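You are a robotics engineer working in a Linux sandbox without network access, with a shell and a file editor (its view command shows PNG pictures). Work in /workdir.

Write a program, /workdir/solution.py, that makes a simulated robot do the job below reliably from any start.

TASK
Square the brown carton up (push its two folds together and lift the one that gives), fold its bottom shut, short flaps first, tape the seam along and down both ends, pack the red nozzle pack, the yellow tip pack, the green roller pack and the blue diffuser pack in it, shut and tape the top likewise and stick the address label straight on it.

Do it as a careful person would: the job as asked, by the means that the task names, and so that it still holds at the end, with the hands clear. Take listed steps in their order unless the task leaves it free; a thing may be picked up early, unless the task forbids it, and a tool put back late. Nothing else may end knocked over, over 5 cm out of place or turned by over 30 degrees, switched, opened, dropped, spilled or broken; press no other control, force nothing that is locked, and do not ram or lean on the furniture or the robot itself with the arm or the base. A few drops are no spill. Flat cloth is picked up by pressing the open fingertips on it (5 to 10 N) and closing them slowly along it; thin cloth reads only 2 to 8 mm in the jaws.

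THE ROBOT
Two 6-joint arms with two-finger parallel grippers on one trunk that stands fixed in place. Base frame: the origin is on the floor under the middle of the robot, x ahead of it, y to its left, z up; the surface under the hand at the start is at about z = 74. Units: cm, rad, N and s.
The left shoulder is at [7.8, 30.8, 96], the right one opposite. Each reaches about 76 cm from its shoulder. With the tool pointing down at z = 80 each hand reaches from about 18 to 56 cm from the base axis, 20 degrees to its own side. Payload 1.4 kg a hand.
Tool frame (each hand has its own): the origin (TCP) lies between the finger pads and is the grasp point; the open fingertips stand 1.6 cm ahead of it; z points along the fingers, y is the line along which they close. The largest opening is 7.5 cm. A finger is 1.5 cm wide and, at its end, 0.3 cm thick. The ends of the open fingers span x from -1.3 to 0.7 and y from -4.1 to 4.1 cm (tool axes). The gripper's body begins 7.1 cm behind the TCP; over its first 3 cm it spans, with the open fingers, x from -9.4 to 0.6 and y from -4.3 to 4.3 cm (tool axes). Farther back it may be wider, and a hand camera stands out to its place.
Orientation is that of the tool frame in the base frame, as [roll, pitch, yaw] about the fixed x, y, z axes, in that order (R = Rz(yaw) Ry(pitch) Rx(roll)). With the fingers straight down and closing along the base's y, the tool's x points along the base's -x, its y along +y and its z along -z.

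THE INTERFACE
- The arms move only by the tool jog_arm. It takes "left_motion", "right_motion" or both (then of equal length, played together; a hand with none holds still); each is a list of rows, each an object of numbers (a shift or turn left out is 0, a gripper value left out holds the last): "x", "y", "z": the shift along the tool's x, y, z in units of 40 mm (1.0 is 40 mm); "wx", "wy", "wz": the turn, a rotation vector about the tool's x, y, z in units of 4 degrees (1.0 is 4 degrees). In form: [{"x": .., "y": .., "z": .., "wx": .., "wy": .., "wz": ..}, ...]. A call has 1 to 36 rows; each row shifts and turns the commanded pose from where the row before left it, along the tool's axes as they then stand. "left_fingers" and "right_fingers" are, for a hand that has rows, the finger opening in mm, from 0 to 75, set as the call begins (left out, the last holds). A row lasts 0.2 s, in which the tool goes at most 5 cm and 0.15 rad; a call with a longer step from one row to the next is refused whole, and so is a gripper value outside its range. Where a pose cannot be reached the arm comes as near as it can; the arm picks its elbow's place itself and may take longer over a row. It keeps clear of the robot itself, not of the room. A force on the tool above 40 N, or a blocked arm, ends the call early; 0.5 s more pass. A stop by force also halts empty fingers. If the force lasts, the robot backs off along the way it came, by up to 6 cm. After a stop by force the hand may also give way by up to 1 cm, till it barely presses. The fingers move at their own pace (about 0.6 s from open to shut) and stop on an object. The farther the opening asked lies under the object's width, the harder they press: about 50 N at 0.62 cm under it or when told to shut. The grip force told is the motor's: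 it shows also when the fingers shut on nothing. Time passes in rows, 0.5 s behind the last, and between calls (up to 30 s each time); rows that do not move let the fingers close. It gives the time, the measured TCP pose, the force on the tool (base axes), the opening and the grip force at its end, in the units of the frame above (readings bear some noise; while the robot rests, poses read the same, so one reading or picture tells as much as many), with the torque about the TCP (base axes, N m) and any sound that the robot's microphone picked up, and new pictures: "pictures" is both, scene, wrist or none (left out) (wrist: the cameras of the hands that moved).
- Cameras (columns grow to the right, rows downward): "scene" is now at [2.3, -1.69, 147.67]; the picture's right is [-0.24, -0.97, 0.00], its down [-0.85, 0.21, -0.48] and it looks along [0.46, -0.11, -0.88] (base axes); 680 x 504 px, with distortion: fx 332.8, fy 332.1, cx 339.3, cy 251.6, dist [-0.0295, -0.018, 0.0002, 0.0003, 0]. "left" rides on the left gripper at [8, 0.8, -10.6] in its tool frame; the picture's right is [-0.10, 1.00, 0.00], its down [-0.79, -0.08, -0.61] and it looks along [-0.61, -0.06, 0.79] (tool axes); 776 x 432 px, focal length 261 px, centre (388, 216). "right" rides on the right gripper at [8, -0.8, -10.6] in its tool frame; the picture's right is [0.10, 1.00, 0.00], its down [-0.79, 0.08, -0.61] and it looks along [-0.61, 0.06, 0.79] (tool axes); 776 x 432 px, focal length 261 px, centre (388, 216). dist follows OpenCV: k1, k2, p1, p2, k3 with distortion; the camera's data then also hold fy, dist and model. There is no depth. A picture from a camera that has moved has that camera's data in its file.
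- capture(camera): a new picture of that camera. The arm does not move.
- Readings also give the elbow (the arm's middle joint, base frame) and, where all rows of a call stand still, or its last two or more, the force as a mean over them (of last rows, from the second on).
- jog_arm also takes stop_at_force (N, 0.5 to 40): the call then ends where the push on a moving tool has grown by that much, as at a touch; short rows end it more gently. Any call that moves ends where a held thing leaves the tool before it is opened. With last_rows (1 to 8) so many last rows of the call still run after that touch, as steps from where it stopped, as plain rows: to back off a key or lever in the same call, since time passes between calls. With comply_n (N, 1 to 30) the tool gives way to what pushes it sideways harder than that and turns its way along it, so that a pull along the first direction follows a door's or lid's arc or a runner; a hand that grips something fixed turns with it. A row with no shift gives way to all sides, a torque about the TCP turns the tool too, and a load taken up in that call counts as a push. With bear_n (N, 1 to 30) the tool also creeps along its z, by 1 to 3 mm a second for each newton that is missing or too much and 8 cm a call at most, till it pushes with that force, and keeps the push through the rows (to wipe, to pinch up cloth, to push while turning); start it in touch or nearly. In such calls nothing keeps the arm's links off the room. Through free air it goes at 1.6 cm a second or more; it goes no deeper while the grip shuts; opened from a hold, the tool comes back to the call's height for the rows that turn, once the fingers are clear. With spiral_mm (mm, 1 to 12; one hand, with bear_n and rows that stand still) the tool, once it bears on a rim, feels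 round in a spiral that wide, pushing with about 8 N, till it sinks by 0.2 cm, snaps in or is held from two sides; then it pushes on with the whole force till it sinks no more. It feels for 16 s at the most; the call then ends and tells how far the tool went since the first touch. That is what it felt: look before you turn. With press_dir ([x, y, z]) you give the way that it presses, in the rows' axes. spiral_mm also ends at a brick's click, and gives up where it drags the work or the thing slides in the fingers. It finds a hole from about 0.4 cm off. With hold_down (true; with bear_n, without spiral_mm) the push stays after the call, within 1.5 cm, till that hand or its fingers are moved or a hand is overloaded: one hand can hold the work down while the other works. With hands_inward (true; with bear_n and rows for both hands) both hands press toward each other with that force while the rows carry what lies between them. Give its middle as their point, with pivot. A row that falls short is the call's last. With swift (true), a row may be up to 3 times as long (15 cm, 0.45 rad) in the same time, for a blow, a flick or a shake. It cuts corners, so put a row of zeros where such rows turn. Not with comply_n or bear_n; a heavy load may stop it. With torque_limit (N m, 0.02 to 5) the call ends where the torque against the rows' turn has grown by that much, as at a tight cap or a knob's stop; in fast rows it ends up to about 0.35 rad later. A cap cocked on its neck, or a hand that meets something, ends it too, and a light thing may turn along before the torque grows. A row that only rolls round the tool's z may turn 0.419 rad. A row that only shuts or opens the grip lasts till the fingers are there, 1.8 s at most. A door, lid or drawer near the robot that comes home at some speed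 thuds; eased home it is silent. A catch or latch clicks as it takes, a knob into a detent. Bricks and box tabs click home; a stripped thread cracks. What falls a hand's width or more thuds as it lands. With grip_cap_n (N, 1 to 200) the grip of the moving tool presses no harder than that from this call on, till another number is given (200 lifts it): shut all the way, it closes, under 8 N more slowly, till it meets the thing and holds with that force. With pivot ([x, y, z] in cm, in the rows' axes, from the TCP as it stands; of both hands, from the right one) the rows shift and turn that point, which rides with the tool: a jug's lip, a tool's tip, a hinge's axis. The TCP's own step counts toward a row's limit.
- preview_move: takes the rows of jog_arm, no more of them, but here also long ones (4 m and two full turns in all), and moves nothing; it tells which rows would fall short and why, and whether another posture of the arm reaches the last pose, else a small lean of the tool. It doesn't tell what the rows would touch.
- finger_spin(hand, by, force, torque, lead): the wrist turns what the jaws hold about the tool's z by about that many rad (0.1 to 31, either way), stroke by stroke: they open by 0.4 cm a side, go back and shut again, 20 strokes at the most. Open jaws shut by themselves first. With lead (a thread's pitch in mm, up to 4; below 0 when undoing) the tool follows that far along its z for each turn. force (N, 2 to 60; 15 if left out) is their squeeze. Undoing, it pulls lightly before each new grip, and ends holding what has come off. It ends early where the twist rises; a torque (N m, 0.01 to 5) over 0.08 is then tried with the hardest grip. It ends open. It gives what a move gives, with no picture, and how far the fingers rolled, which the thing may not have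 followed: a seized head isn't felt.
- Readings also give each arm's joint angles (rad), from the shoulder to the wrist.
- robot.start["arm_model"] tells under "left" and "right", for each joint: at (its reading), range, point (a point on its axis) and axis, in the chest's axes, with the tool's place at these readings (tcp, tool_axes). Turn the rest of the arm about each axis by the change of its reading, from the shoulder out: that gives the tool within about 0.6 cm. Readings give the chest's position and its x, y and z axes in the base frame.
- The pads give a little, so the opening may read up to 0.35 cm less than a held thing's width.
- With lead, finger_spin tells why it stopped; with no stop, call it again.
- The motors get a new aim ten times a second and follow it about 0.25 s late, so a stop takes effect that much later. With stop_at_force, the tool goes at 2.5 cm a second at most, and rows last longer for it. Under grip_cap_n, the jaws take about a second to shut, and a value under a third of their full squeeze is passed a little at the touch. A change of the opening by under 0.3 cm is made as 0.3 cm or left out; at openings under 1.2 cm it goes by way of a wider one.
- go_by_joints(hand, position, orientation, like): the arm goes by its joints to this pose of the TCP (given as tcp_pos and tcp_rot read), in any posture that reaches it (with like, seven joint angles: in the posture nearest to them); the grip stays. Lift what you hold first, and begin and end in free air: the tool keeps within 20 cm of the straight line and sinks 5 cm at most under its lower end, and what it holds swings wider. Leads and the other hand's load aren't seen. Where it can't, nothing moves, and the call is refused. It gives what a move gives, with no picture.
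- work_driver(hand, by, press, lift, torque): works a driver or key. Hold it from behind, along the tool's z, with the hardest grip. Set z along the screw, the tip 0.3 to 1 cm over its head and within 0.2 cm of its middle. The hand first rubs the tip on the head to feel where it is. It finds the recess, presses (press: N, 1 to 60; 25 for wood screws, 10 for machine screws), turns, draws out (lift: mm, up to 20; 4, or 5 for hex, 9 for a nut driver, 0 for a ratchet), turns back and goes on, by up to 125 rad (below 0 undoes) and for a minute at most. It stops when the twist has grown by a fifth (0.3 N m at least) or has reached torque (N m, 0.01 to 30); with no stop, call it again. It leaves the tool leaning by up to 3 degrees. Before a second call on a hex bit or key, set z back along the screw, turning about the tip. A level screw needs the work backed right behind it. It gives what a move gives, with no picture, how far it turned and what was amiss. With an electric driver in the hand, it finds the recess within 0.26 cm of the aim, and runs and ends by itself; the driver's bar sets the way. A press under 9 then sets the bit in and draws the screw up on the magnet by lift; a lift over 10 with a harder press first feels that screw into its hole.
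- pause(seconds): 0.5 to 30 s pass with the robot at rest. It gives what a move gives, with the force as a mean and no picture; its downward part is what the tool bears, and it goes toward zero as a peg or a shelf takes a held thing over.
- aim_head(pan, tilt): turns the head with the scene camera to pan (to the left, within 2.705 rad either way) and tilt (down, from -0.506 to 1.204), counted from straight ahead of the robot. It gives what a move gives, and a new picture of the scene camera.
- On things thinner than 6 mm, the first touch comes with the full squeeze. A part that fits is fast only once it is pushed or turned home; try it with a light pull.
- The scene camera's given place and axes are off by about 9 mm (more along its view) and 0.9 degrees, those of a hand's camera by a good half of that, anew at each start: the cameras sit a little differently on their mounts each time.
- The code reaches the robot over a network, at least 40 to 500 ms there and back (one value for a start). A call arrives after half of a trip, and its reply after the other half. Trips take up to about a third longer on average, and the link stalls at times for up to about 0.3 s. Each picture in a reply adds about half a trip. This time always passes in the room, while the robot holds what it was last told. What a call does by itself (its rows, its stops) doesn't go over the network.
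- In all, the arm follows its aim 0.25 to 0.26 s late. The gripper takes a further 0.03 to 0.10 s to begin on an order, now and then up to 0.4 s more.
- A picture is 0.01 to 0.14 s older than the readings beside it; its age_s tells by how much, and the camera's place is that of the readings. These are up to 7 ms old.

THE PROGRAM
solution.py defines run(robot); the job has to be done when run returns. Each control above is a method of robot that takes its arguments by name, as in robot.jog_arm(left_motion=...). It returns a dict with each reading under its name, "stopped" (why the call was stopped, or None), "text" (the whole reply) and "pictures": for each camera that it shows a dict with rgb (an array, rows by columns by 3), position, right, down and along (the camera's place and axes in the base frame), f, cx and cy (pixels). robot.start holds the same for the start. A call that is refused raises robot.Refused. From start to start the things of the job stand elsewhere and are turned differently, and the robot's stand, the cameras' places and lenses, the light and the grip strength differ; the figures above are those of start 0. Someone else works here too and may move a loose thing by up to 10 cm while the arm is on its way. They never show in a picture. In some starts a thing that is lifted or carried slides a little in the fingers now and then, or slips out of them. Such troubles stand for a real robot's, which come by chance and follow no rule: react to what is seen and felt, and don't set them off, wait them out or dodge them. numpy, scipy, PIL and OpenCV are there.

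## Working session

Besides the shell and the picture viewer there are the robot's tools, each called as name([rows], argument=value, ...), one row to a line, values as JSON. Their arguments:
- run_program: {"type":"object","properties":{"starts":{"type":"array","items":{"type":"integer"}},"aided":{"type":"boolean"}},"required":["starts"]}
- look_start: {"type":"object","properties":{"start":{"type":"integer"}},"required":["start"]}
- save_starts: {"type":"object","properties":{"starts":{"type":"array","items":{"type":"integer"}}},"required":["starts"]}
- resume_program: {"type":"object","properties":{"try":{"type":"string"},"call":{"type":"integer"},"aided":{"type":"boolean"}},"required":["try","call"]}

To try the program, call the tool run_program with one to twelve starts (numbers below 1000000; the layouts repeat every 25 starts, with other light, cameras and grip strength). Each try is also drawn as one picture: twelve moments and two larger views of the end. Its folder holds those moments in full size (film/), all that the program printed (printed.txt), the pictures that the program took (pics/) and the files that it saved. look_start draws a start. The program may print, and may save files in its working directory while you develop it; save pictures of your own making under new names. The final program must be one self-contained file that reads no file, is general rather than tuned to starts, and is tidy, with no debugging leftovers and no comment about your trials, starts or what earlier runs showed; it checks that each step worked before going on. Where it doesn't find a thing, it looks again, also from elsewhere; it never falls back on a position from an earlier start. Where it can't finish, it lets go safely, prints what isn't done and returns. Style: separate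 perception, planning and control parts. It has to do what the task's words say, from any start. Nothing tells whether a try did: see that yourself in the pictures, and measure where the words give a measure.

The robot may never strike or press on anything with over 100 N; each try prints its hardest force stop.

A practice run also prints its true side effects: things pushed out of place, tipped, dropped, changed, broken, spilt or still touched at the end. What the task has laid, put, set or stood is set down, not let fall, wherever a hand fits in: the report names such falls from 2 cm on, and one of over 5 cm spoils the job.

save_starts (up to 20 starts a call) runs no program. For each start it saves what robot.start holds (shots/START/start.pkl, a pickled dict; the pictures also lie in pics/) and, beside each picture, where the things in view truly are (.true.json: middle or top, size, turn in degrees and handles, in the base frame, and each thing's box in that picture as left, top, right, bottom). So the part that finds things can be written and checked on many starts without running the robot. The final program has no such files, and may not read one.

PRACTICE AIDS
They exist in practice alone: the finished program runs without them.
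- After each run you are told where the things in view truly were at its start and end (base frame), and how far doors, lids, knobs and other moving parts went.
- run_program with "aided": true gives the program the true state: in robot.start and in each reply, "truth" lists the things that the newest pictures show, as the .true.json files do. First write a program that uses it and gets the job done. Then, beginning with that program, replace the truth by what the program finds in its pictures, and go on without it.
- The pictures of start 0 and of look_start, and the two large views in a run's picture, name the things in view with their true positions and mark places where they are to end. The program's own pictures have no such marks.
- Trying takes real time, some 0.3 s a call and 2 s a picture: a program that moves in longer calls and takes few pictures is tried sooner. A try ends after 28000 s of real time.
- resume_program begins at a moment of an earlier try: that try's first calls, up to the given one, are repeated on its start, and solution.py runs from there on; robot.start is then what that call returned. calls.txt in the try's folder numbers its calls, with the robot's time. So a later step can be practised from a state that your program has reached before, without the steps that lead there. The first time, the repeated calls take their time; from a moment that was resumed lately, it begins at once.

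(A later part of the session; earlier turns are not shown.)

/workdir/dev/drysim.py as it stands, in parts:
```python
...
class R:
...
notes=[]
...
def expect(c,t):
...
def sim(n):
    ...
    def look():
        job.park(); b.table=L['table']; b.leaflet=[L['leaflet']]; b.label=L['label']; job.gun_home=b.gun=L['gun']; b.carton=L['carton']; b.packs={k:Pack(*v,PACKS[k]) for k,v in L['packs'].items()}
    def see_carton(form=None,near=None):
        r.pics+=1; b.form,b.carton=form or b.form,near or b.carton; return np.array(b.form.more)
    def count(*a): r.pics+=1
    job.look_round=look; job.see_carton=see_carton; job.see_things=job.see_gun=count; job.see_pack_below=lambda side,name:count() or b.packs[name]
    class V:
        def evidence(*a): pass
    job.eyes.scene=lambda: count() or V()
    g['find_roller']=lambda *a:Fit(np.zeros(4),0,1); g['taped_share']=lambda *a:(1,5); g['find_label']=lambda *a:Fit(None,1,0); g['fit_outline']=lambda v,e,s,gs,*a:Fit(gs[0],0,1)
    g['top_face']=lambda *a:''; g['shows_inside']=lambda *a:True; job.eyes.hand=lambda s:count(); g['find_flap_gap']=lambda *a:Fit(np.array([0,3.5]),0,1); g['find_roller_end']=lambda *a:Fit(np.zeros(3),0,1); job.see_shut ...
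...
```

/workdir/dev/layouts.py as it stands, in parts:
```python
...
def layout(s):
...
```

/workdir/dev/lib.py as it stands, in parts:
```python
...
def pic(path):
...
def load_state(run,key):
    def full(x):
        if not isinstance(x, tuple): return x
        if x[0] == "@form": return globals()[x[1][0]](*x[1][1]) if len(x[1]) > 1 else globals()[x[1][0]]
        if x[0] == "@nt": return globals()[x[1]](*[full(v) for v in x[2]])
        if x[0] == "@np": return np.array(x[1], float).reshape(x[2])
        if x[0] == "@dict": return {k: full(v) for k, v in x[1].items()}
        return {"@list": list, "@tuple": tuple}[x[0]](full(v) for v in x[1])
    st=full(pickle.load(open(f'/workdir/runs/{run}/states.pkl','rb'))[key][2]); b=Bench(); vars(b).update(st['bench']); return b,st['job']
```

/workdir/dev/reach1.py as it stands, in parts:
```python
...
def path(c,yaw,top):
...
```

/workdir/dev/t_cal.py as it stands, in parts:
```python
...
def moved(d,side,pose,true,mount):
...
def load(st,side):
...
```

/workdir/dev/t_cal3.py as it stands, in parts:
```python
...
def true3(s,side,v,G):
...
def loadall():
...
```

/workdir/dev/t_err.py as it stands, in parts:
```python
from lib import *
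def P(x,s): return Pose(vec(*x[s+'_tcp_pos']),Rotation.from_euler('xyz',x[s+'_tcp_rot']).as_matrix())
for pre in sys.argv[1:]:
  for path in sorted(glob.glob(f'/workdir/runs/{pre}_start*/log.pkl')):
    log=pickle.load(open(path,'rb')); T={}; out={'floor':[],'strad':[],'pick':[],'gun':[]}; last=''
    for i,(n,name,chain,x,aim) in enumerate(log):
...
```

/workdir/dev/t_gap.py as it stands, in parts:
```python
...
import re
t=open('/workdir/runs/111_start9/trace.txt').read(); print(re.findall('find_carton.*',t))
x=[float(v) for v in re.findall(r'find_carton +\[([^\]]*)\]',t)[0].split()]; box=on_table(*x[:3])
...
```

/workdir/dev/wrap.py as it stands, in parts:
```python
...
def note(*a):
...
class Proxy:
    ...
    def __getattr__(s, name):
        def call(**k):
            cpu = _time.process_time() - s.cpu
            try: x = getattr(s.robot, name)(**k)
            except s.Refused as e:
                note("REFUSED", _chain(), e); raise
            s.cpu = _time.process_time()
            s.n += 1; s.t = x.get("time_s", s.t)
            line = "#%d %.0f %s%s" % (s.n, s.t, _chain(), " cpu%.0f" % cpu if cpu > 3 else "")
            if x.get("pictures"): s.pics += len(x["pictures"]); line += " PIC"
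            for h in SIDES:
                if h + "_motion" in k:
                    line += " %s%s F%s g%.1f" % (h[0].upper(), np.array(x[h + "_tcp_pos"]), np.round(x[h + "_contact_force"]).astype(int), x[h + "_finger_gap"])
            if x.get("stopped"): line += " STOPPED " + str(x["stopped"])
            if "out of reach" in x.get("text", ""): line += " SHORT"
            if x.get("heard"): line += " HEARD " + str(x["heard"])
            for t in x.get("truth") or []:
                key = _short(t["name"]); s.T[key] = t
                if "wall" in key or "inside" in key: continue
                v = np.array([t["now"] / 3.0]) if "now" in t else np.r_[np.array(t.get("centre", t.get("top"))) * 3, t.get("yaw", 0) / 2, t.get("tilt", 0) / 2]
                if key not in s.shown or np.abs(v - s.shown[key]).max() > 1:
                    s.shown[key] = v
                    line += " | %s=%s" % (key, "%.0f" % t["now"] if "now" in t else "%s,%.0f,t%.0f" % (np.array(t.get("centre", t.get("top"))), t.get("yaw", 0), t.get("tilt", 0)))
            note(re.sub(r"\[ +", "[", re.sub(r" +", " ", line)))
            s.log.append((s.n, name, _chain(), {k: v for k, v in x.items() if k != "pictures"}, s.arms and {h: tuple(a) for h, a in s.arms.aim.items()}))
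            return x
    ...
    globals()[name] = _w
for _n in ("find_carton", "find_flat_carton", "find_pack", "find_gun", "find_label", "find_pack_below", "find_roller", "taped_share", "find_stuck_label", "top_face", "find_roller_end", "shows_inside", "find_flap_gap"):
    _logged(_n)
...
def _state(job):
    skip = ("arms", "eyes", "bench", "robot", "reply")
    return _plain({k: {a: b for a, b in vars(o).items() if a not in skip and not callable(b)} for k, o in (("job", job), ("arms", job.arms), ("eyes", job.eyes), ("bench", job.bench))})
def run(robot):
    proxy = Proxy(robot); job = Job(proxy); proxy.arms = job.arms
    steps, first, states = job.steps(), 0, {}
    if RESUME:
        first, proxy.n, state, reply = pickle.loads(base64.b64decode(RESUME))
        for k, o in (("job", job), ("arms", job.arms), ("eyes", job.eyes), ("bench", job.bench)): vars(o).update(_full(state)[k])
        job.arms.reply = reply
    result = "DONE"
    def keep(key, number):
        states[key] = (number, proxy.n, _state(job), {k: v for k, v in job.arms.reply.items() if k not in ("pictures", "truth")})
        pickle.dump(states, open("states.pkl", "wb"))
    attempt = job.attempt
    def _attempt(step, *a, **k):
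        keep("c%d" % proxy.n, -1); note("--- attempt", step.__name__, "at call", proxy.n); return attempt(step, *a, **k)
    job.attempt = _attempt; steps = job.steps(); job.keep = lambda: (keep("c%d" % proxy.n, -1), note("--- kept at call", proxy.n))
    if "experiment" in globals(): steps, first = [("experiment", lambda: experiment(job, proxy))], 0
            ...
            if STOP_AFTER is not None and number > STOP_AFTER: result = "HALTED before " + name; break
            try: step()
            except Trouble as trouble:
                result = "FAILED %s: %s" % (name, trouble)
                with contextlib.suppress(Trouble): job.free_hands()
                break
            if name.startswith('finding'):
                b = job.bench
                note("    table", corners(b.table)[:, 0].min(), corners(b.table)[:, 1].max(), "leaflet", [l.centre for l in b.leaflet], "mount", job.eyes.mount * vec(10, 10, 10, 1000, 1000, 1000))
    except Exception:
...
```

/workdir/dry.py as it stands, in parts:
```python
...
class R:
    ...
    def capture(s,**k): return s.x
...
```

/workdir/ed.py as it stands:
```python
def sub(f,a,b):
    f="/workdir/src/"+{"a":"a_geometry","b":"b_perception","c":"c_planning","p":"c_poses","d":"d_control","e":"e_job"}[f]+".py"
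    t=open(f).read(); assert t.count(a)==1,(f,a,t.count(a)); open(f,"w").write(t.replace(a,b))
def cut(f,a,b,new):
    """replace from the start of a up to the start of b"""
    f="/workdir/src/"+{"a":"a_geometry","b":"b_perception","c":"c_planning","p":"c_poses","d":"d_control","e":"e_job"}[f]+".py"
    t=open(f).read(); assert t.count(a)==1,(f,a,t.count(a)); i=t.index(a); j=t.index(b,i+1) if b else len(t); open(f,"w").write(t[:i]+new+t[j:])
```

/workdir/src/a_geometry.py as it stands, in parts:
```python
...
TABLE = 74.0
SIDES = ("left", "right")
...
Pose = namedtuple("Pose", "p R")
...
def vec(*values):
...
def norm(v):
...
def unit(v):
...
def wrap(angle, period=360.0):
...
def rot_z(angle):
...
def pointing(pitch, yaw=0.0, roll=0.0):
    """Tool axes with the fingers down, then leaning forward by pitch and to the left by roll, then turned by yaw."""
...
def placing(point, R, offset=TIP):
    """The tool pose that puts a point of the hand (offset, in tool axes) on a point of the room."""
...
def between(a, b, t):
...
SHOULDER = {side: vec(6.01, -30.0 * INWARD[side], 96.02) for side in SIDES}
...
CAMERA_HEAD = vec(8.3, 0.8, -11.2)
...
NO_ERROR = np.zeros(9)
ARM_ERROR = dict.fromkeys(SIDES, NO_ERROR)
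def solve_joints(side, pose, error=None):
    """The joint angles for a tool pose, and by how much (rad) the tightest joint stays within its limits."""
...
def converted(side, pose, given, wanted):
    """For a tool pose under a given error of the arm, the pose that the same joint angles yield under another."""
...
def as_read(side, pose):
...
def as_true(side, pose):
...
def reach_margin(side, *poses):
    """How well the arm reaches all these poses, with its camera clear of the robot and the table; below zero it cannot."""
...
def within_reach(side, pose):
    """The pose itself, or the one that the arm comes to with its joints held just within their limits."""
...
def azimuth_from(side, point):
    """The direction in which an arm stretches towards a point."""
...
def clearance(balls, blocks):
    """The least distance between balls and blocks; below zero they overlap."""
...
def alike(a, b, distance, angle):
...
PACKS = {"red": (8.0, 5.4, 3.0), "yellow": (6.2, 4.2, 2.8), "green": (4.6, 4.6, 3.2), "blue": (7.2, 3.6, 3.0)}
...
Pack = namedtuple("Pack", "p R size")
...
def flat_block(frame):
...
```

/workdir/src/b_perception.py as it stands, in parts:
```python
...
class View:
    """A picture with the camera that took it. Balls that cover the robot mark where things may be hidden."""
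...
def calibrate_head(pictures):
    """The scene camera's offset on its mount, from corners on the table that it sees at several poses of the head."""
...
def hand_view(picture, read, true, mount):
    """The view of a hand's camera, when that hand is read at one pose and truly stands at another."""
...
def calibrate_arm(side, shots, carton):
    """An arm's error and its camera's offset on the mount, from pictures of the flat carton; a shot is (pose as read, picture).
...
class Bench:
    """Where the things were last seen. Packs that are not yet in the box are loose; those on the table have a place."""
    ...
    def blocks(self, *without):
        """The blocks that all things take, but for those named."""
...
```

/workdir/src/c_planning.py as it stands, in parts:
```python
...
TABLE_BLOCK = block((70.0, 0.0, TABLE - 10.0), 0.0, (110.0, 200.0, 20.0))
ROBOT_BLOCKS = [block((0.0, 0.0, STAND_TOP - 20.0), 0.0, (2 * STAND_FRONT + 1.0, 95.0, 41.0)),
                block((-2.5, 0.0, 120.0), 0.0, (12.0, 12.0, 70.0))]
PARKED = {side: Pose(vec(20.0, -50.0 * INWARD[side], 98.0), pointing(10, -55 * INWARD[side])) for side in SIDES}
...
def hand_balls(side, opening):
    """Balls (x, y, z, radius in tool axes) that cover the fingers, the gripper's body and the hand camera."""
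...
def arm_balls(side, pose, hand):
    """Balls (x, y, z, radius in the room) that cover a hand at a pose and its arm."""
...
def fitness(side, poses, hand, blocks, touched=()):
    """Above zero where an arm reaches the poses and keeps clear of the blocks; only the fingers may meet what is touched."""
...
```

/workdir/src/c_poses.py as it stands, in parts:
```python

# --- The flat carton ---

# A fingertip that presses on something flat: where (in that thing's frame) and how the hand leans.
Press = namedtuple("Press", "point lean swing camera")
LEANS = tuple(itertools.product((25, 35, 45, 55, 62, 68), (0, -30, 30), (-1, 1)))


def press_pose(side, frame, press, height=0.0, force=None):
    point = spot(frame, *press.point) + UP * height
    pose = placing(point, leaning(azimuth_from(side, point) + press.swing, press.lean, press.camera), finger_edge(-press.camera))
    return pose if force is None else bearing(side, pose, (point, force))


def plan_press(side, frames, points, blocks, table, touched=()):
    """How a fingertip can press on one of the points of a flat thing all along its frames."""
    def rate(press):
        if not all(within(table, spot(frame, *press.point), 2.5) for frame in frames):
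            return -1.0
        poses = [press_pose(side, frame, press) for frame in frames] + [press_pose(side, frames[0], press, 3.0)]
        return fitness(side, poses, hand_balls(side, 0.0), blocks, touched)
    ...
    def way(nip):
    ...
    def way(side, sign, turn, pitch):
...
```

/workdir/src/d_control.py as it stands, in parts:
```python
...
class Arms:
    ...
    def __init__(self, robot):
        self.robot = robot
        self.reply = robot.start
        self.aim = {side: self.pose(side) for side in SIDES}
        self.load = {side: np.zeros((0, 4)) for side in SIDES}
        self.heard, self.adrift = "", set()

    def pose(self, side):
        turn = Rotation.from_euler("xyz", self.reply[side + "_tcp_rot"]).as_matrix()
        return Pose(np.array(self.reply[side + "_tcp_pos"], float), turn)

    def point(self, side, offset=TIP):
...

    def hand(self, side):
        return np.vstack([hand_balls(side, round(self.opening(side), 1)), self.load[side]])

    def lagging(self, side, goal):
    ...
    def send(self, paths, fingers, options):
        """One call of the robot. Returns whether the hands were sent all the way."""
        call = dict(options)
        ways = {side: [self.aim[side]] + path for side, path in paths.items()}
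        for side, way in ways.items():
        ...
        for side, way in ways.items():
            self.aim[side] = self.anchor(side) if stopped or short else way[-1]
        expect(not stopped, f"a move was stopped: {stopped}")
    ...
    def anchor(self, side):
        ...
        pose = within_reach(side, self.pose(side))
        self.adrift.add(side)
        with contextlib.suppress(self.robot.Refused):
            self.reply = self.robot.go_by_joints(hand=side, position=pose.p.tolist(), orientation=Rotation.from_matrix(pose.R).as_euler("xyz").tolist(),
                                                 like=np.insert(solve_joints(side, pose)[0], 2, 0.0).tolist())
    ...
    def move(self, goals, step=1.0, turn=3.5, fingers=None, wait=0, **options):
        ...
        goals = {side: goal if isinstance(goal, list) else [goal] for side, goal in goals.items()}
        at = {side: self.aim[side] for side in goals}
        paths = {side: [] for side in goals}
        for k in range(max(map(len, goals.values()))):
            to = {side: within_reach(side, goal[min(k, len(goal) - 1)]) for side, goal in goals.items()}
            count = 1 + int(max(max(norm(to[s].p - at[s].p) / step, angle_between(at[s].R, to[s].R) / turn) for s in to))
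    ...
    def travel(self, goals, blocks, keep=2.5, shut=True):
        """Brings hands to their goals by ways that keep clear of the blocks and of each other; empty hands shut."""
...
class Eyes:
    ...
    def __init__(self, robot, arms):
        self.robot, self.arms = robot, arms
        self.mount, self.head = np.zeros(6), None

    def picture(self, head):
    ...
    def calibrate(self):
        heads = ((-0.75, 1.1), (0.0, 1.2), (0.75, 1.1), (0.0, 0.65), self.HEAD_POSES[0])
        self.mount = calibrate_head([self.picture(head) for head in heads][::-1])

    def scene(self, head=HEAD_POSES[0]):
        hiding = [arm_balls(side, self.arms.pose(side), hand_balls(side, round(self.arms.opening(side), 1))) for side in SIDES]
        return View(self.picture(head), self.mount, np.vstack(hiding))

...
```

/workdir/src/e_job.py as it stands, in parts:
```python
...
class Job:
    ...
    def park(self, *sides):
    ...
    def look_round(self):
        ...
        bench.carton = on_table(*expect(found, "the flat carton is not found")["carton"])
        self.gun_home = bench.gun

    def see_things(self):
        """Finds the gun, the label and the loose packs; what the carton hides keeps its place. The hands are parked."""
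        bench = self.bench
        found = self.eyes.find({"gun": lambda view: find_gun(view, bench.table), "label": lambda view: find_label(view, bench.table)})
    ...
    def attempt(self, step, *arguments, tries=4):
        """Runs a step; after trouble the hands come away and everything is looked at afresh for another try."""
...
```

```bash
cd /workdir; cat > /tmp/e2.py <<'E'
from ed import sub,cut
sub('p','''# --- The flat carton ---
''','''# --- The flat carton ---

def plan_views(side, carton, blocks, count=6):
    """Poses from which a hand's camera looks down on the flat carton, in postures that differ as much as they can."""
    middle, poses = flat_block(carton).centre, []
    for lean, swing, twist, distance in itertools.product((-10, 15, 40, 60), (-70, -35, 0, 35, 70), (-110, -55, 0, 55, 110), (28, 38)):
        R = pointing(lean, azimuth_from(side, middle) + swing) @ rot_z(twist)
        sight = R @ unit(vec(-0.42, 0.0, 0.91))
        pose = placing(middle - distance * sight, R, CAMERA_HEAD)
        if sight[2] < -0.45 and pose.p[2] > TABLE + 8.0 and fitness(side, [pose], hand_balls(side, 3.0), [*blocks, *ROBOT_BLOCKS]) > 0.149:
            poses.append(pose)
    joints, chosen = np.array([solve_joints(side, pose)[0] for pose in [PARKED[side], *poses]]), [0]
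    apart = np.linalg.norm(joints[:, None] - joints, axis=2)
    for _ in range(min(count, len(poses))):
        chosen.append(apart[:, chosen].min(axis=1).argmax())
    order = min(itertools.permutations(chosen[1:]), key=lambda order: apart[(0, *order), (*order, 0)].sum())
    return [poses[k - 1] for k in order]

''')
sub('d','''        self.reply = robot.start
        self.aim =''','''        self.reply = robot.start
        ARM_ERROR.update(dict.fromkeys(SIDES, NO_ERROR))
        self.aim =''')
sub('d','''    def pose(self, side):
        turn = Rotation.from_euler("xyz", self.reply[side + "_tcp_rot"]).as_matrix()
        return Pose(np.array(self.reply[side + "_tcp_pos"], float), turn)
''','''    def reading(self, side):
        turn = Rotation.from_euler("xyz", self.reply[side + "_tcp_rot"]).as_matrix()
        return Pose(np.array(self.reply[side + "_tcp_pos"], float), turn)

    def pose(self, side):
        return as_true(side, self.reading(side))

    def allow_for(self, side, error):
        """From now on an arm's readings and commands allow for this error."""
        command = as_read(side, self.aim[side])
        ARM_ERROR[side] = error
        self.aim[side] = as_true(side, command)
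''')
sub('d','''"""One call of the robot. Returns whether the hands were sent all the way."""
        call = dict(options)
        ways = {side: [self.aim[side]] + path''','''"""One call of the robot, with poses as it reads them. Returns whether the hands were sent all the way."""
        call = dict(options)
        ways = {side: [as_read(side, self.aim[side])] + path''')
sub('d','if stopped or short else way[-1]','if stopped or short else as_true(side, way[-1])')
sub('d','''        self.adrift.add(side)
        with contextlib.suppress(self.robot.Refused):
            self.reply = self.robot.go_by_joints(hand=side, position=pose.p.tolist(), orientation=Rotation.from_matrix(pose.R).as_euler("xyz").tolist(),''','''        p, R = as_read(side, pose)
        self.adrift.add(side)
        with contextlib.suppress(self.robot.Refused):
            self.reply = self.robot.go_by_joints(hand=side, position=p.tolist(), orientation=Rotation.from_matrix(R).as_euler("xyz").tolist(),''')
sub('d','at = {side: self.aim[side] for side in goals}\n        paths','at = {side: as_read(side, self.aim[side]) for side in goals}\n        paths')
sub('d','to = {side: within_reach(side, goal[min(k, len(goal) - 1)]) for','to = {side: as_read(side, within_reach(side, goal[min(k, len(goal) - 1)])) for')
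sub('d','''        self.mount, self.head = np.zeros(6), None
''','''        self.mounts, self.head = dict.fromkeys(("scene", *SIDES), np.zeros(6)), None
''')
sub('d','self.mount = calibrate_head(','self.mounts["scene"] = calibrate_head(')
sub('d','View(self.picture(head), self.mount, np','View(self.picture(head), self.mounts["scene"], np')
sub('d','''    def hand(self, side):
        return View(self.robot.capture(camera=side)["pictures"][side])
''','''    def shot(self, side):
        """A hand's pose as read, and the picture of its camera."""
        return self.arms.reading(side), self.robot.capture(camera=side)["pictures"][side]

    def hand(self, side):
        read, picture = self.shot(side)
        return hand_view(picture, read, as_true(side, read), self.mounts[side])
''')
sub('e','''    def see_things(self):''','''    def measure_arm(self, side):
        """Finds how far an arm truly stands from its readings, by looking at the flat carton from several postures."""
        carton, shots = self.bench.carton, []
        for pose in expect(plan_views(side, carton, self.bench.blocks()), "a hand cannot look at the carton"):
            self.arms.travel({side: pose}, self.bench.blocks(), keep=5.0)
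            shots.append(self.eyes.shot(side))
        self.park()
        self.see_carton()
        expect(alike(carton, self.bench.carton, 0.7, 2.0), "the carton has moved")
        fit = calibrate_arm(side, shots, between(carton, self.bench.carton, 0.5))
        expect(fit.misfit < 0.3 and fit.seen > 0.25, "a hand's camera does not show the carton as it should")
        self.arms.allow_for(side, fit.values[:9])
        self.eyes.mounts[side] = fit.values[9:]

    def see_things(self):''')
sub('e','''        self.gun_home = bench.gun

''','''        self.gun_home = bench.gun
        for side in SIDES:
            self.attempt(self.measure_arm, side)

''')
E
PYTHONPATH=/workdir python3 /tmp/e2.py
python3 - <<'E'
t=open('/workdir/dev/wrap.py').read()
t=t.replace('''"mount", job.eyes.mount * vec(10, 10, 10, 1000, 1000, 1000))''','''"mount", job.eyes.mounts["scene"] * vec(10, 10, 10, 1000, 1000, 1000))
                for h in SIDES: note("    ARM", h, np.degrees(ARM_ERROR[h][:6]), ARM_ERROR[h][6:], job.eyes.mounts[h][:3], np.degrees(job.eyes.mounts[h][3:]))''')
t=t.replace('"shows_inside", "find_flap_gap")','"shows_inside", "find_flap_gap", "calibrate_arm")')
t=t.replace('''    skip = ("arms", "eyes", "bench", "robot", "reply")
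''','''    skip = ("arms", "eyes", "bench", "robot", "reply"); job.errors = dict(ARM_ERROR)
''')
t=t.replace("        job.arms.reply = reply\n","        job.arms.reply = reply; ARM_ERROR.update(job.errors)\n")
t=t.replace('''line += " %s%s F%s g%.1f" % (h[0].upper(), np.array(x[h + "_tcp_pos"]),''','''line += " %s%s F%s g%.1f" % (h[0].upper(), as_true(h, Pose(np.array(x[h + "_tcp_pos"]), Rotation.from_euler("xyz", x[h + "_tcp_rot"]).as_matrix())).p,''')
open('/workdir/dev/wrap.py','w').write(t)
t=open('/workdir/dev/lib.py').read()
t=t.replace("b=Bench(); vars(b).update(st['bench']);","b=Bench(); vars(b).update(st['bench']); ARM_ERROR.update(st['job'].get('errors',{}));")
t+='''
def P(x,s): return as_true(s,Pose(vec(*x[s+'_tcp_pos']),Rotation.from_euler('xyz',x[s+'_tcp_rot']).as_matrix()))
def load_log(run):
    load_state(run,1); return pickle.load(open(f'/workdir/runs/{run}/log.pkl','rb'))
'''
open('/workdir/dev/lib.py','w').write(t)
t=open('/workdir/dev/t_err.py').read()
t=t.replace("def P(x,s): return Pose(vec(*x[s+'_tcp_pos']),Rotation.from_euler('xyz',x[s+'_tcp_rot']).as_matrix())\n","").replace("log=pickle.load(open(path,'rb'))","log=load_log(path.split('/')[3])")
open('/workdir/dev/t_err.py','w').write(t)
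t=open('/workdir/dev/drysim.py').read()
t=t.replace("for k,v in L['packs'].items()}\n","""for k,v in L['packs'].items()}
        rnd=np.random.default_rng(n+int(os.environ.get('SEED',0))*100)
        for h in SIDES:
            V=plan_views(h,b.carton,b.blocks()); notes.append('v%d'%len(V)) if len(V)<6 else 0
            for p in V: job.arms.travel({h:p},b.blocks(),keep=5.0)
            job.park()
            e=np.r_[rnd.normal(0,.008,3),np.clip(rnd.normal(0,.055,3),-.11,.11),0,0,0]; H=Pose(SHOULDER[h]+vec(29,0,-4),pointing(0)); e[6:]=H.p-converted(h,H,NO_ERROR,e).p
            job.arms.allow_for(h,e)
""")
open('/workdir/dev/drysim.py','w').write(t)
E
cd dev; cat > t_cal6.py <<'E'
from t_cal3 import *
V,G=pickle.load(open('/tmp/cal3.pkl','rb'))
rnd=np.random.default_rng(0)
for (st,side),(S,fr) in loadall().items():
    line=''
    for it in range(6):
        qs=np.array([s['q'] for s in S]); ch=[int(rnd.integers(12))]
        while len(ch)<6: ch.append(int(np.argmax(np.min(np.linalg.norm(qs[:,None]-qs[ch][None],axis=2),axis=1))))
        e=np.r_[rnd.normal(0,.008,3),rnd.choice([-1,1],3)*rnd.uniform(.06,.14,3),0,0,0]; H=Pose(SHOULDER[side]+vec(29,0,-4),pointing(0)); e[6:]=H.p-converted(side,H,NO_ERROR,e).p
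        shots=[]
        for k in ch:
            T=true3(S[k],side,V[st,side],G); read=converted(side,T,e,NO_ERROR)
            shots.append((read,moved(pic(S[k]['f']),side,S[k]['pose'],read,None)))
        f=calibrate_arm(side,shots,fr)
        line+=' | %.2f %.2f e%.1f'%(f.misfit,f.seen,np.degrees(np.abs(f.values[:6]-e[:6]).max()))
    print(st,side,line)
from layouts import layout
for n in range(0,25,3):
    L=layout(n); b=Bench(); b.table=L['table']; b.leaflet=[L['leaflet']]; b.label=L['label']; b.gun=L['gun']; b.carton=L['carton']; b.packs={k:Pack(*v,PACKS[k]) for k,v in L['packs'].items()}
    t=time.time(); print(n,[[tuple(p.p.round().astype(int).tolist()) for p in plan_views(s,b.carton,b.blocks())] for s in SIDES],'%.1f'%(time.time()-t))
E
python3 t_cal6.py | sed 's/  */ /g; s/, /,/g'
```

```text
9 left | 0.07 0.62 e0.1 | 0.08 0.56 e0.3 | 0.08 0.59 e0.3 | 0.07 0.55 e0.3 | 0.08 0.61 e0.4 | 0.10 0.57 e0.2
9 right | 0.13 0.48 e0.6 | 0.14 0.48 e0.3 | 0.18 0.45 e0.7 | 0.10 0.50 e0.7 | 0.10 0.49 e0.8 | 0.15 0.47 e0.6
20 left | 0.12 0.55 e0.4 | 0.11 0.56 e0.5 | 0.08 0.62 e0.4 | 0.08 0.60 e0.2 | 0.12 0.55 e0.3 | 0.09 0.48 e0.7
20 right | 0.03 0.56 e0.6 | 0.03 0.54 e0.2 | 0.04 0.50 e0.2 | 0.05 0.59 e0.2 | 0.03 0.54 e0.6 | 0.04 0.50 e0.2
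2 left | 0.10 0.46 e0.3 | 0.09 0.46 e0.5 | 0.09 0.55 e0.5 | 0.07 0.46 e0.3 | 0.08 0.46 e0.3 | 0.05 0.48 e0.5
2 right | 0.08 0.56 e0.7 | 0.05 0.45 e0.9 | 0.06 0.51 e0.2 | 0.04 0.52 e0.4 | 0.07 0.55 e0.6 | 0.07 0.48 e0.4
14 left | 0.10 0.56 e0.3 | 0.10 0.56 e0.3 | 0.11 0.57 e1.1 | 0.12 0.56 e0.4 | 0.11 0.56 e0.4 | 0.10 0.56 e0.3
14 right | 0.06 0.46 e0.3 | 0.07 0.45 e0.6 | 0.06 0.51 e0.6 | 0.05 0.52 e0.3 | 0.04 0.47 e0.2 | 0.06 0.45 e0.5
0 [[(40,-11,89),(36,-18,94),(30,-19,90),(37,-22,83),(40,-12,89),(39,-18,95)],[(37,-27,86),(47,-28,89),(39,-21,83),(35,-26,83),(39,-39,85),(46,-31,89)]] 0.1
3 [[(38,-18,86),(25,-14,89),(25,-15,90),(32,-19,83),(21,-26,90),(37,-17,85)],[(45,-29,88),(23,-35,90),(26,-27,95),(32,-18,83),(33,-16,96),(31,-30,86)]] 0.1
6 [[(41,-16,89),(31,-23,90),(38,-27,83),(40,-16,89)],[(41,-25,83),(48,-33,89),(38,-31,86),(36,-31,85),(38,-37,87),(41,-47,95)]] 0.1
9 [[(47,-20,83),(41,-24,83),(34,-21,90),(34,-20,89),(34,-18,88),(43,-13,89)],[(41,-28,86),(44,-20,96),(43,-22,83),(39,-27,83),(43,-40,85),(45,-44,95)]] 0.1
12 [[(45,-15,83),(50,-10,83),(46,-5,90),(38,-12,89),(38,-10,88),(58,-2,89)],[(46,-19,86),(48,-11,96),(47,-13,83),(35,-20,89),(44,-26,83),(54,-24,89)]] 0.1
15 [[(50,-12,89),(38,-11,89),(28,-18,89),(37,-18,95),(35,-22,83),(37,-12,89)],[(48,-33,88),(36,-33,87),(32,-26,83),(37,-21,83),(46,-27,88),(24,-24,89)]] 0.1
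18 [[(47,-9,88),(43,-5,86),(30,-4,89),(28,-17,90),(37,-7,83),(38,-2,95)],[(37,-14,86),(30,-5,90),(28,-16,90),(35,-14,83),(33,-27,90),(47,-25,96)]] 0.1
21 [[(40,-17,95),(40,-11,89),(38,-22,83),(31,-19,90),(37,-18,94),(41,-11,89)],[(38,-26,86),(48,-28,89),(40,-20,83),(36,-26,83),(40,-39,85),(47,-31,89)]] 0.1
24 [[(41,-10,85),(37,-2,89),(35,-13,83),(25,-21,90),(28,-9,89),(42,-11,86)],[(35,-19,86),(46,-16,88),(35,-12,83),(33,-19,83),(40,-30,85),(47,-21,89)]] 0.1
```

```bash
cd /workdir; cat > /tmp/e3.py <<'E'
from ed import sub,cut
sub('p','(-110, -55, 0, 55, 110), (28, 38))','(-110, -55, 0, 55, 110), (28, 36, 44))')
sub('p','''        if sight[2] < -0.45 and pose.p[2] > TABLE + 8.0 and fitness(side, [pose], hand_balls(side, 3.0), [*blocks, *ROBOT_BLOCKS]) > 0.149:
''','''        room = clearance(arm_balls(side, pose, hand_balls(side, 0.0)), [*blocks, TABLE_BLOCK, *ROBOT_BLOCKS])
        if sight[2] < -0.45 and room > 6.0 and reach_margin(side, pose) > 0.1:
''')
sub('e','self.bench.blocks(), keep=5.0)','self.bench.blocks(), keep=4.5)')
E
PYTHONPATH=/workdir python3 /tmp/e3.py; grep -n "STOPPED" runs/11[23]_start*/trace.txt | sed 's/runs\///; s/\/trace.txt//' | cut -c1-230
```

```text
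112_start13:478:#375 882 move<fold_flap<fold_long_flaps<fold L[48.7 -5.1 91.9] F[1 1 3] g0.0 R[36.3 -20. 81.8] F[-1 -2 1] g7.4 STOPPED stopped in row 6 (left hand): the arm was blocked (hand on something outside); the commanded po
112_start13:521:#411 942 move<fold_flap<fold_long_flaps<fold L[49.1 -4.1 91.8] F[0 1 0] g0.0 R[37.1 -19.6 81.7] F[0 -2 0] g7.4 STOPPED stopped in row 2 (left hand): the arm was blocked (hand on something outside); the commanded po
112_start13:548:#433 982 move<fold_flap<fold_long_flaps<fold L[48.7 -4.7 92.1] F[-1 2 3] g0.0 R[37.5 -20.8 82.1] F[-1 0 0] g7.5 STOPPED stopped in row 4 (left hand): the arm was blocked (hand on something outside); the commanded p
112_start13:625:#499 1090 move<fold_flap<fold_long_flaps<fold L[48.8 -4.4 91.9] F[1 1 0] g0.0 R[37. -19.7 81.8] F[0 -2 0] g7.4 STOPPED stopped in row 6 (left hand): the arm was blocked (hand on something outside); the commanded po
112_start14:365:#294 668 move<travel<put_gun<free_hands R[56.1 -53.9 97.5] F[-1 1 -1] g0.0 STOPPED stopped in row 33 (right hand): the held thing left the tool; the commanded pose is now the measured one | gun=[70.4 -51.3 76.9],84
112_start15:63:#46 106 move<free_hands L[42.8 -6.4 75.8] F[0 0 1] g0.0 R[40. -45.7 82.4] F[0 -1 0] g0.6 STOPPED stopped in row 1 (right hand): the force on the tool passed its limit at 40 N (the readings are from after the stop); 
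112_start15:404:#314 799 move<lower_pack<pack L[44.5 -11.7 86.5] F[1 0 3] g4.2 STOPPED stopped in row 10 (left hand): the arm was blocked (hand on something outside); the commanded pose is now the measured one | C=[49.9 -7.6 79.2]
112_start15:446:#344 867 move<lower_pack<pack L[45.8 -12.1 84.8] F[3 -1 -2] g4.2 STOPPED stopped in row 12 (left hand): the arm was blocked (hand on something outside); the commanded pose is now the measured one | C=[52. -7.1 79.2
112_start15:518:#400 1007 move<lower_pack<pack L[41.4 -7.4 81.5] F[0 -1 0] g4.5 STOPPED stopped in row 5 (left hand): the held thing left the tool; the commanded pose is now the measured one | green=[33.7 -12.5 77. ],-93,t90 | blu
112_start19:40:#27 50 move<travel<put_pack<clear_away L[45.6 9. 81.5] F[2 0 0] g1.5 STOPPED stopped in row 1 (left hand): the held thing left the tool; the commanded pose is now the measured one
112_start19:364:#285 673 move<lower_pack<pack L[42.5 -10.3 87.5] F[3 -2 1] g4.2 STOPPED stopped in row 9 (left hand): the force on the tool passed its limit at 40 N (the readings are from after the stop); the commanded pose is now
112_start19:420:#328 766 move<lower_pack<pack L[42.9 -11.3 86.1] F[-1 1 1] g4.6 STOPPED stopped in row 10 (left hand): the arm was blocked (hand on something outside); the commanded pose is now the measured one | green=[42.7 -14.9
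112_start9:80:#57 168 move<drag<make_room<square_up L[42.5 -10.7 75.4] F[0 0 0] g0.0 R[40.1 -36.1 76. ] F[0 0 0] g0.0 STOPPED stopped in row 12 (left hand): the arm was blocked; the commanded pose is now the measured one | C=[43.9
113_start19:40:#27 51 move<travel<put_pack<clear_away L[48.1 15.1 83.7] F[2 0 0] g2.9 STOPPED stopped in row 5 (left hand): the held thing left the tool; the commanded pose is now the measured one | red=[47.6 11.1 75.5],-80,t0
113_start19:84:#60 122 move<travel<put_pack<clear_away L[37.9 22.3 80.9] F[2 -1 -1] g1.6 STOPPED stopped in row 7 (left hand): the held thing left the tool; the commanded pose is now the measured one | blue=[38.5 21.4 75.5],-28,t0
113_start19:441:#337 756 move<lower_pack<pack L[41.9 -11.1 86.4] F[-2 1 1] g4.6 STOPPED stopped in row 10 (left hand): the arm was blocked (hand on something outside); the commanded pose is now the measured one | green=[41.7 -14.3
113_start2:65:#50 106 move<put_pack<clear_away<make_room L[36.2 25. 76.7] F[0 0 0] g3.6 STOPPED stopped in row 6 (left hand): the force on the tool passed its limit at 40 N (the readings are from after the stop); the commanded pos
113_start2:1161:#946 1939 move<stick_label L[57.9 0.4 84.2] F[-1 1 1] g0.0 STOPPED stopped in row 11 (left hand): the held thing left the tool; the commanded pose is now the measured one | label=[66.4 3.6 81.5],-84,t0 | label feed
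113_start24:253:#178 457 move<fold_flap<fold_long_flaps<fold L[48.1 -6.9 98.2] F[0 0 0] g0.0 R[39.1 -17. 90.5] F[0 -1 0] g7.4 STOPPED stopped in row 3 (left hand): the arm was blocked (hand on something outside); the commanded pos
113_start9:78:#48 132 move<put_pack<clear_away<make_room R[49.3 15.6 77.3] F[4 8 0] g4.7 STOPPED stopped in row 6 (right hand): the held thing left the tool; the commanded pose is now the measured one | green=[49.6 15.6 75.6],174,
113_start9:143:#94 260 move<drag<make_room<square_up L[43.4 -11. 75.5] F[1 0 0] g0.0 R[40.6 -36.1 76.1] F[1 0 0] g0.0 STOPPED stopped in row 12 (left hand): the arm was blocked; the commanded pose is now the measured one
```

```bash
cd /workdir; grep -n "    def " src/e_job.py | tr -s ' ' | tr '\n' ';' | sed 's/def //g; s/(self[^)]*)://g'; echo; sed -n '/def lower_pack/,/def see_gun\|# --- Tap/p' src/e_job.py | head -190; sed -n 474,479p runs/112_start13/trace.txt | cut -c1-330
```

```text
6: __init__;10: gun;15: place;18: correct;22: go(self, along, height, lean, force=(0.0, 0.0), learn=(0.6, 0.0, 0.0)):;31: __init__;40: park;43: look_round;57: measure_arm;71: see_things;81: see_carton;90: approach;100: free_hands;125: attempt;139: drag;144: hands(frame, before, offsets):;156: see_pack_below;165: lay_packs_flat;178: take_pack;201: put_pack;210: clear_away;216: in_the_way(name):;221: moves(names):;246: pull_pack;262: square_up;273: make_room;287: see_tube;296: open_out;301: hands(gap, left_height, right_height):;305: tips():;308: apart():;328: bend_again;336: bend_over;338: hands(angle, radius=SHORT_WALL, effort=1.0):;352: carry_tube;367: true_up;372: hands(frame, *state):;380: squeeze_along(self, frames, holds, easing=()):;384: hands(frame, gap, effort=0.0):;395: shift_box;406: roll_box;425: roll_squeezed;429: plan():;436: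 stand_bottom_up;441: lay_over;444: stand_upright;449: shift_for_taping;451: rating(box):;459: fold;464: fold_short_flaps;480: spread_long_flaps;488: tuck_short_flaps;493: hands(angles, efforts=0.0, back=0.0):;496: felt():;517: fold_long_flaps;530: fold_flap;555: see_gun;559: reach_for_gun;568: tow_gun;585: take_gun;600: put_gun;610: lift_left_hand;613: see_shut_box;621: tape;650: hold_flaps;664: tape_first_end;683: tape_seam;688: roll(*steps):;715: tape_second_end;738: return_gun;751: pack;764: lower_pack;778: stick_label;811: steps;
    def lower_pack(self, way):
        arms = self.arms
        arms.travel({"left": way[0]}, self.bench.blocks(), keep=1.5)
        arms.settle({"left": way[0]})
        try:
            arms.move({"left": way[1:-1]}, step=1.3, turn=4.0)
            arms.move({"left": arms.lagging("left", shifted(way[-1], -UP * 0.4))}, step=0.8)
            expect(arms.opening("left") > 2.0, "the pack has slipped")
            expect(arms.pose("left").p[2] < way[-1].p[2] + 4.0, "the pack does not go down into the box")
            self.held = None
            arms.let_go("left", arms.opening("left") + 0.9)
        finally:
            arms.move({"left": [pose for pose in way[-2:0:-1] if pose.p[2] > arms.pose("left").p[2]] + way[:1]}, step=1.7, turn=5.0)

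    def stick_label(self):
        arms, bench = self.arms, self.bench
        for _ in range(3):
            place, pinch = expect(plan_label(bench.label, bench.carton, bench.fixtures("label"), bench.table), "the label cannot be reached")
            if place is bench.carton:
                break
            self.shift_box(place)
        label, box = bench.label, bench.carton
        arms.travel({"right": PARKED["right"], "left": label_pose(label, pinch, -2.5)}, bench.blocks(), keep=2.0)
        arms.settle({"left": label_pose(label, pinch, -2.5)}, {"left": 3.0})
        fit = find_label(self.eyes.scene(), bench.table)
        expect(not trusted(fit) or alike(on_table(*fit.values), label, 1.5, 10.0), "the label has moved")
        arms.move({"left": arms.lagging("left", label_pose(label, pinch, LABEL_OVERLAP))}, step=0.8)
        arms.settle({"left": label_pose(label, pinch, LABEL_OVERLAP)})
        arms.grip("left", 0.0)
        arms.move({"left": [label_pose(label, pinch, LABEL_OVERLAP - back, up) for back, up in ((1.6, 1.0), (4.6, 2.5), (7.0, 4.0), (7.8, 7.0))]}, step=0.8)
        arms.travel({"left": laying_pose(box, pinch, 0.0, 7.0)}, bench.blocks("carton") + [box_block(box, UPRIGHT + 4.0)], keep=2.0, shut=False)
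        for back, height in ((-0.6, 5.0), (-0.3, 3.0), (0.0, 1.2)):
            arms.move({"left": arms.lagging("left", laying_pose(box, pinch, back, height))}, step=0.8)
        dab = plan_dab(box, bench.fixtures())
        arms.travel({"right": dab(0, -3.0, 3.0)}, bench.blocks(), keep=2.0)
        arms.move({"right": dab(0, -3.0, 0.0, 6.0)}, step=0.8)
        arms.move({"left": laying_pose(box, pinch, 0.0, 1.4)}, fingers={"left": 1.5}, wait=3)
        arms.move({"left": [laying_pose(box, pinch, 2.4, 1.6), laying_pose(box, pinch, 7.0, 3.0)]}, step=0.8)
        self.park("left")
        for across, along in ((0, 0.5), (-2.2, 4.0), (2.2, 4.0), (2.2, -4.0), (-2.2, -4.0)):
            arms.move({"right": [shifted(arms.pose("right"), UP * 1.5), dab(across, along, 1.5), dab(across, along, 0.0, 5.0)]}, step=1.0)
        arms.move({"right": shifted(arms.pose("right"), UP * 4.0)}, step=1.5)
        self.park()
        self.see_carton()
        fit = find_stuck_label(self.eyes.scene(), bench.carton)
        expect(trusted(fit) and abs(wrap(fit.values[2] - yaw_of(bench.carton.R), 90)) < 8.0, "the label is not seen straight on the box")

    def steps(self):
        """The job's steps in their order: what each is called, and what it does."""
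        attempt = self.attempt
        return [("finding the things", self.look_round),
                ("squaring the carton up", lambda: attempt(self.square_up, tries=6)),
                ("standing it bottom up", lambda: attempt(self.stand_bottom_up)),
                ("folding its bottom shut", lambda: self.fold(BOTTOM_UP)),
                ("taping its bottom", lambda: attempt(self.tape, BOTTOM_UP)),
                ("laying it over", lambda: attempt(self.lay_over)),
                ("standing it upright", lambda: attempt(self.stand_upright)),
                *[(f"packing the {name} pack", functools.partial(attempt, self.pack, name)) for name in PACKS],
                ("folding its top shut", lambda: self.fold(UPRIGHT)),
                ("taping its top", lambda: attempt(self.tape, UPRIGHT)),
                ("putting the tape gun back", lambda: attempt(self.return_gun)),
                ("sticking the label on", lambda: attempt(self.stick_label, tries=2))]


def run(robot):
    job = Job(robot)
    steps = job.steps()
    for number, (_, step) in enumerate(steps):
        try:
            step()
        except Exception as trouble:
            print(f"Stopped because {trouble}. Not done: {', '.join(name for name, _ in steps[number:])}.")
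                job.free_hands()
            return
    print("The carton is packed, taped and labelled.")
#371 878 move<fold_flap<fold_long_flaps<fold L[47.1 -4.4 91.1] F[1 18 17] g0.0 R[36.6 -19.1 82.5] F[-6 -11 3] g7.4 | C=[46.5 -5.1 79.3],-33,t90 | red=[40.9 -13.6 76. ],-31,t3 | yellow=[50.7 -12. 76.1],150,t0 | green=[47. -17.3 76.3],-121,t0 | blue=[44.4 -7.5 76. ],149,t3
#372 878 move<fold_flap<fold_long_flaps<fold L[47. -4.6 91.2] F[4 20 16] g0.0 R[36.6 -19.1 82.5] F[-9 -11 0] g7.4
#373 879 move<fold_flap<fold_long_flaps<fold L[47. -4.6 91.2] F[5 19 16] g0.0 R[36.6 -19.1 82.5] F[-9 -12 1] g7.4
#374 880 move<fold_flap<fold_long_flaps<fold L[47. -4.6 91.2] F[6 20 15] g0.0 R[36.6 -19.1 82.5] F[-8 -11 2] g7.4
#375 882 move<fold_flap<fold_long_flaps<fold L[48.7 -5.1 91.9] F[1 1 3] g0.0 R[36.3 -20. 81.8] F[-1 -2 1] g7.4 STOPPED stopped in row 6 (left hand): the arm was blocked (hand on something outside); the commanded pose is now the measured one | C=[47.1 -5.8 79.2],-34,t90 | red=[41.3 -14.3 76. ],-33,t3 | yellow=[51.1 -12.9 76.1],14
#376 883 anchor<move<fold_flap<fold_long_flaps
```

```bash
cd /workdir; grep -n "^def \|^# ---" src/c_poses.py | sed 's/def //; s/(.*//' | tr '\n' ' '; echo; sed -n '/^# --- Packs/,/^# --- Squar/p' src/c_poses.py | head -120
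```

```text
3:# --- The flat carton --- 5:plan_views 28:press_pose 34:plan_press 47:plan_pull 61:sweep 65:plan_drag 82:bracing_pose 89:fork_pose 94:fold_arc 99:plan_squaring_place 119:# --- The open tube, which a squeeze on its walls would shear: it is stood up by its upper long flap, and shifted by two corners --- 127:tube_frame 133:nip_pose 140:plan_standing_up 168:cup_pose 175:# --- Squeezing the box between two fingertips; a frame then stands for the point between them --- 186:squeeze_pose 194:plan_holds 207:plan_shift 221:plan_roll 243:# --- The flaps --- 254:flap_pose 261:tucking_pose 269:single_fold 278:from_hinge 283:flap_angle 289:tucking_fitness 294:folding_fitness 299:spreading_way 307:plan_spreading 322:straddle_pose 328:# --- The packs --- 341:pick_pose 346:picks_of 353:pick_fitness 357:plan_pick 364:plan_set_aside 383:plan_tipping 401:packing_pose 405:packing_way 412:peering_pose 417:plan_station 431:room_needed 436:# --- The tape gun --- 452:gun_grasp_pose 456:carrying 461:gun_fitness 471:towing_pose 475:turned_about 480:gun_sweep 486:plan_tow 513:plan_tow_ready 521:plan_tow_home 527:taping_pose 539:taping_course 546:hold_down_pose 552:hold_down_fitness 564:plan_hold_down 570:taping_fitness 582:plan_taping_place 595:# --- The label --- 602:label_pose 608:laying_pose 614:plan_label 640:plan_dab 
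```

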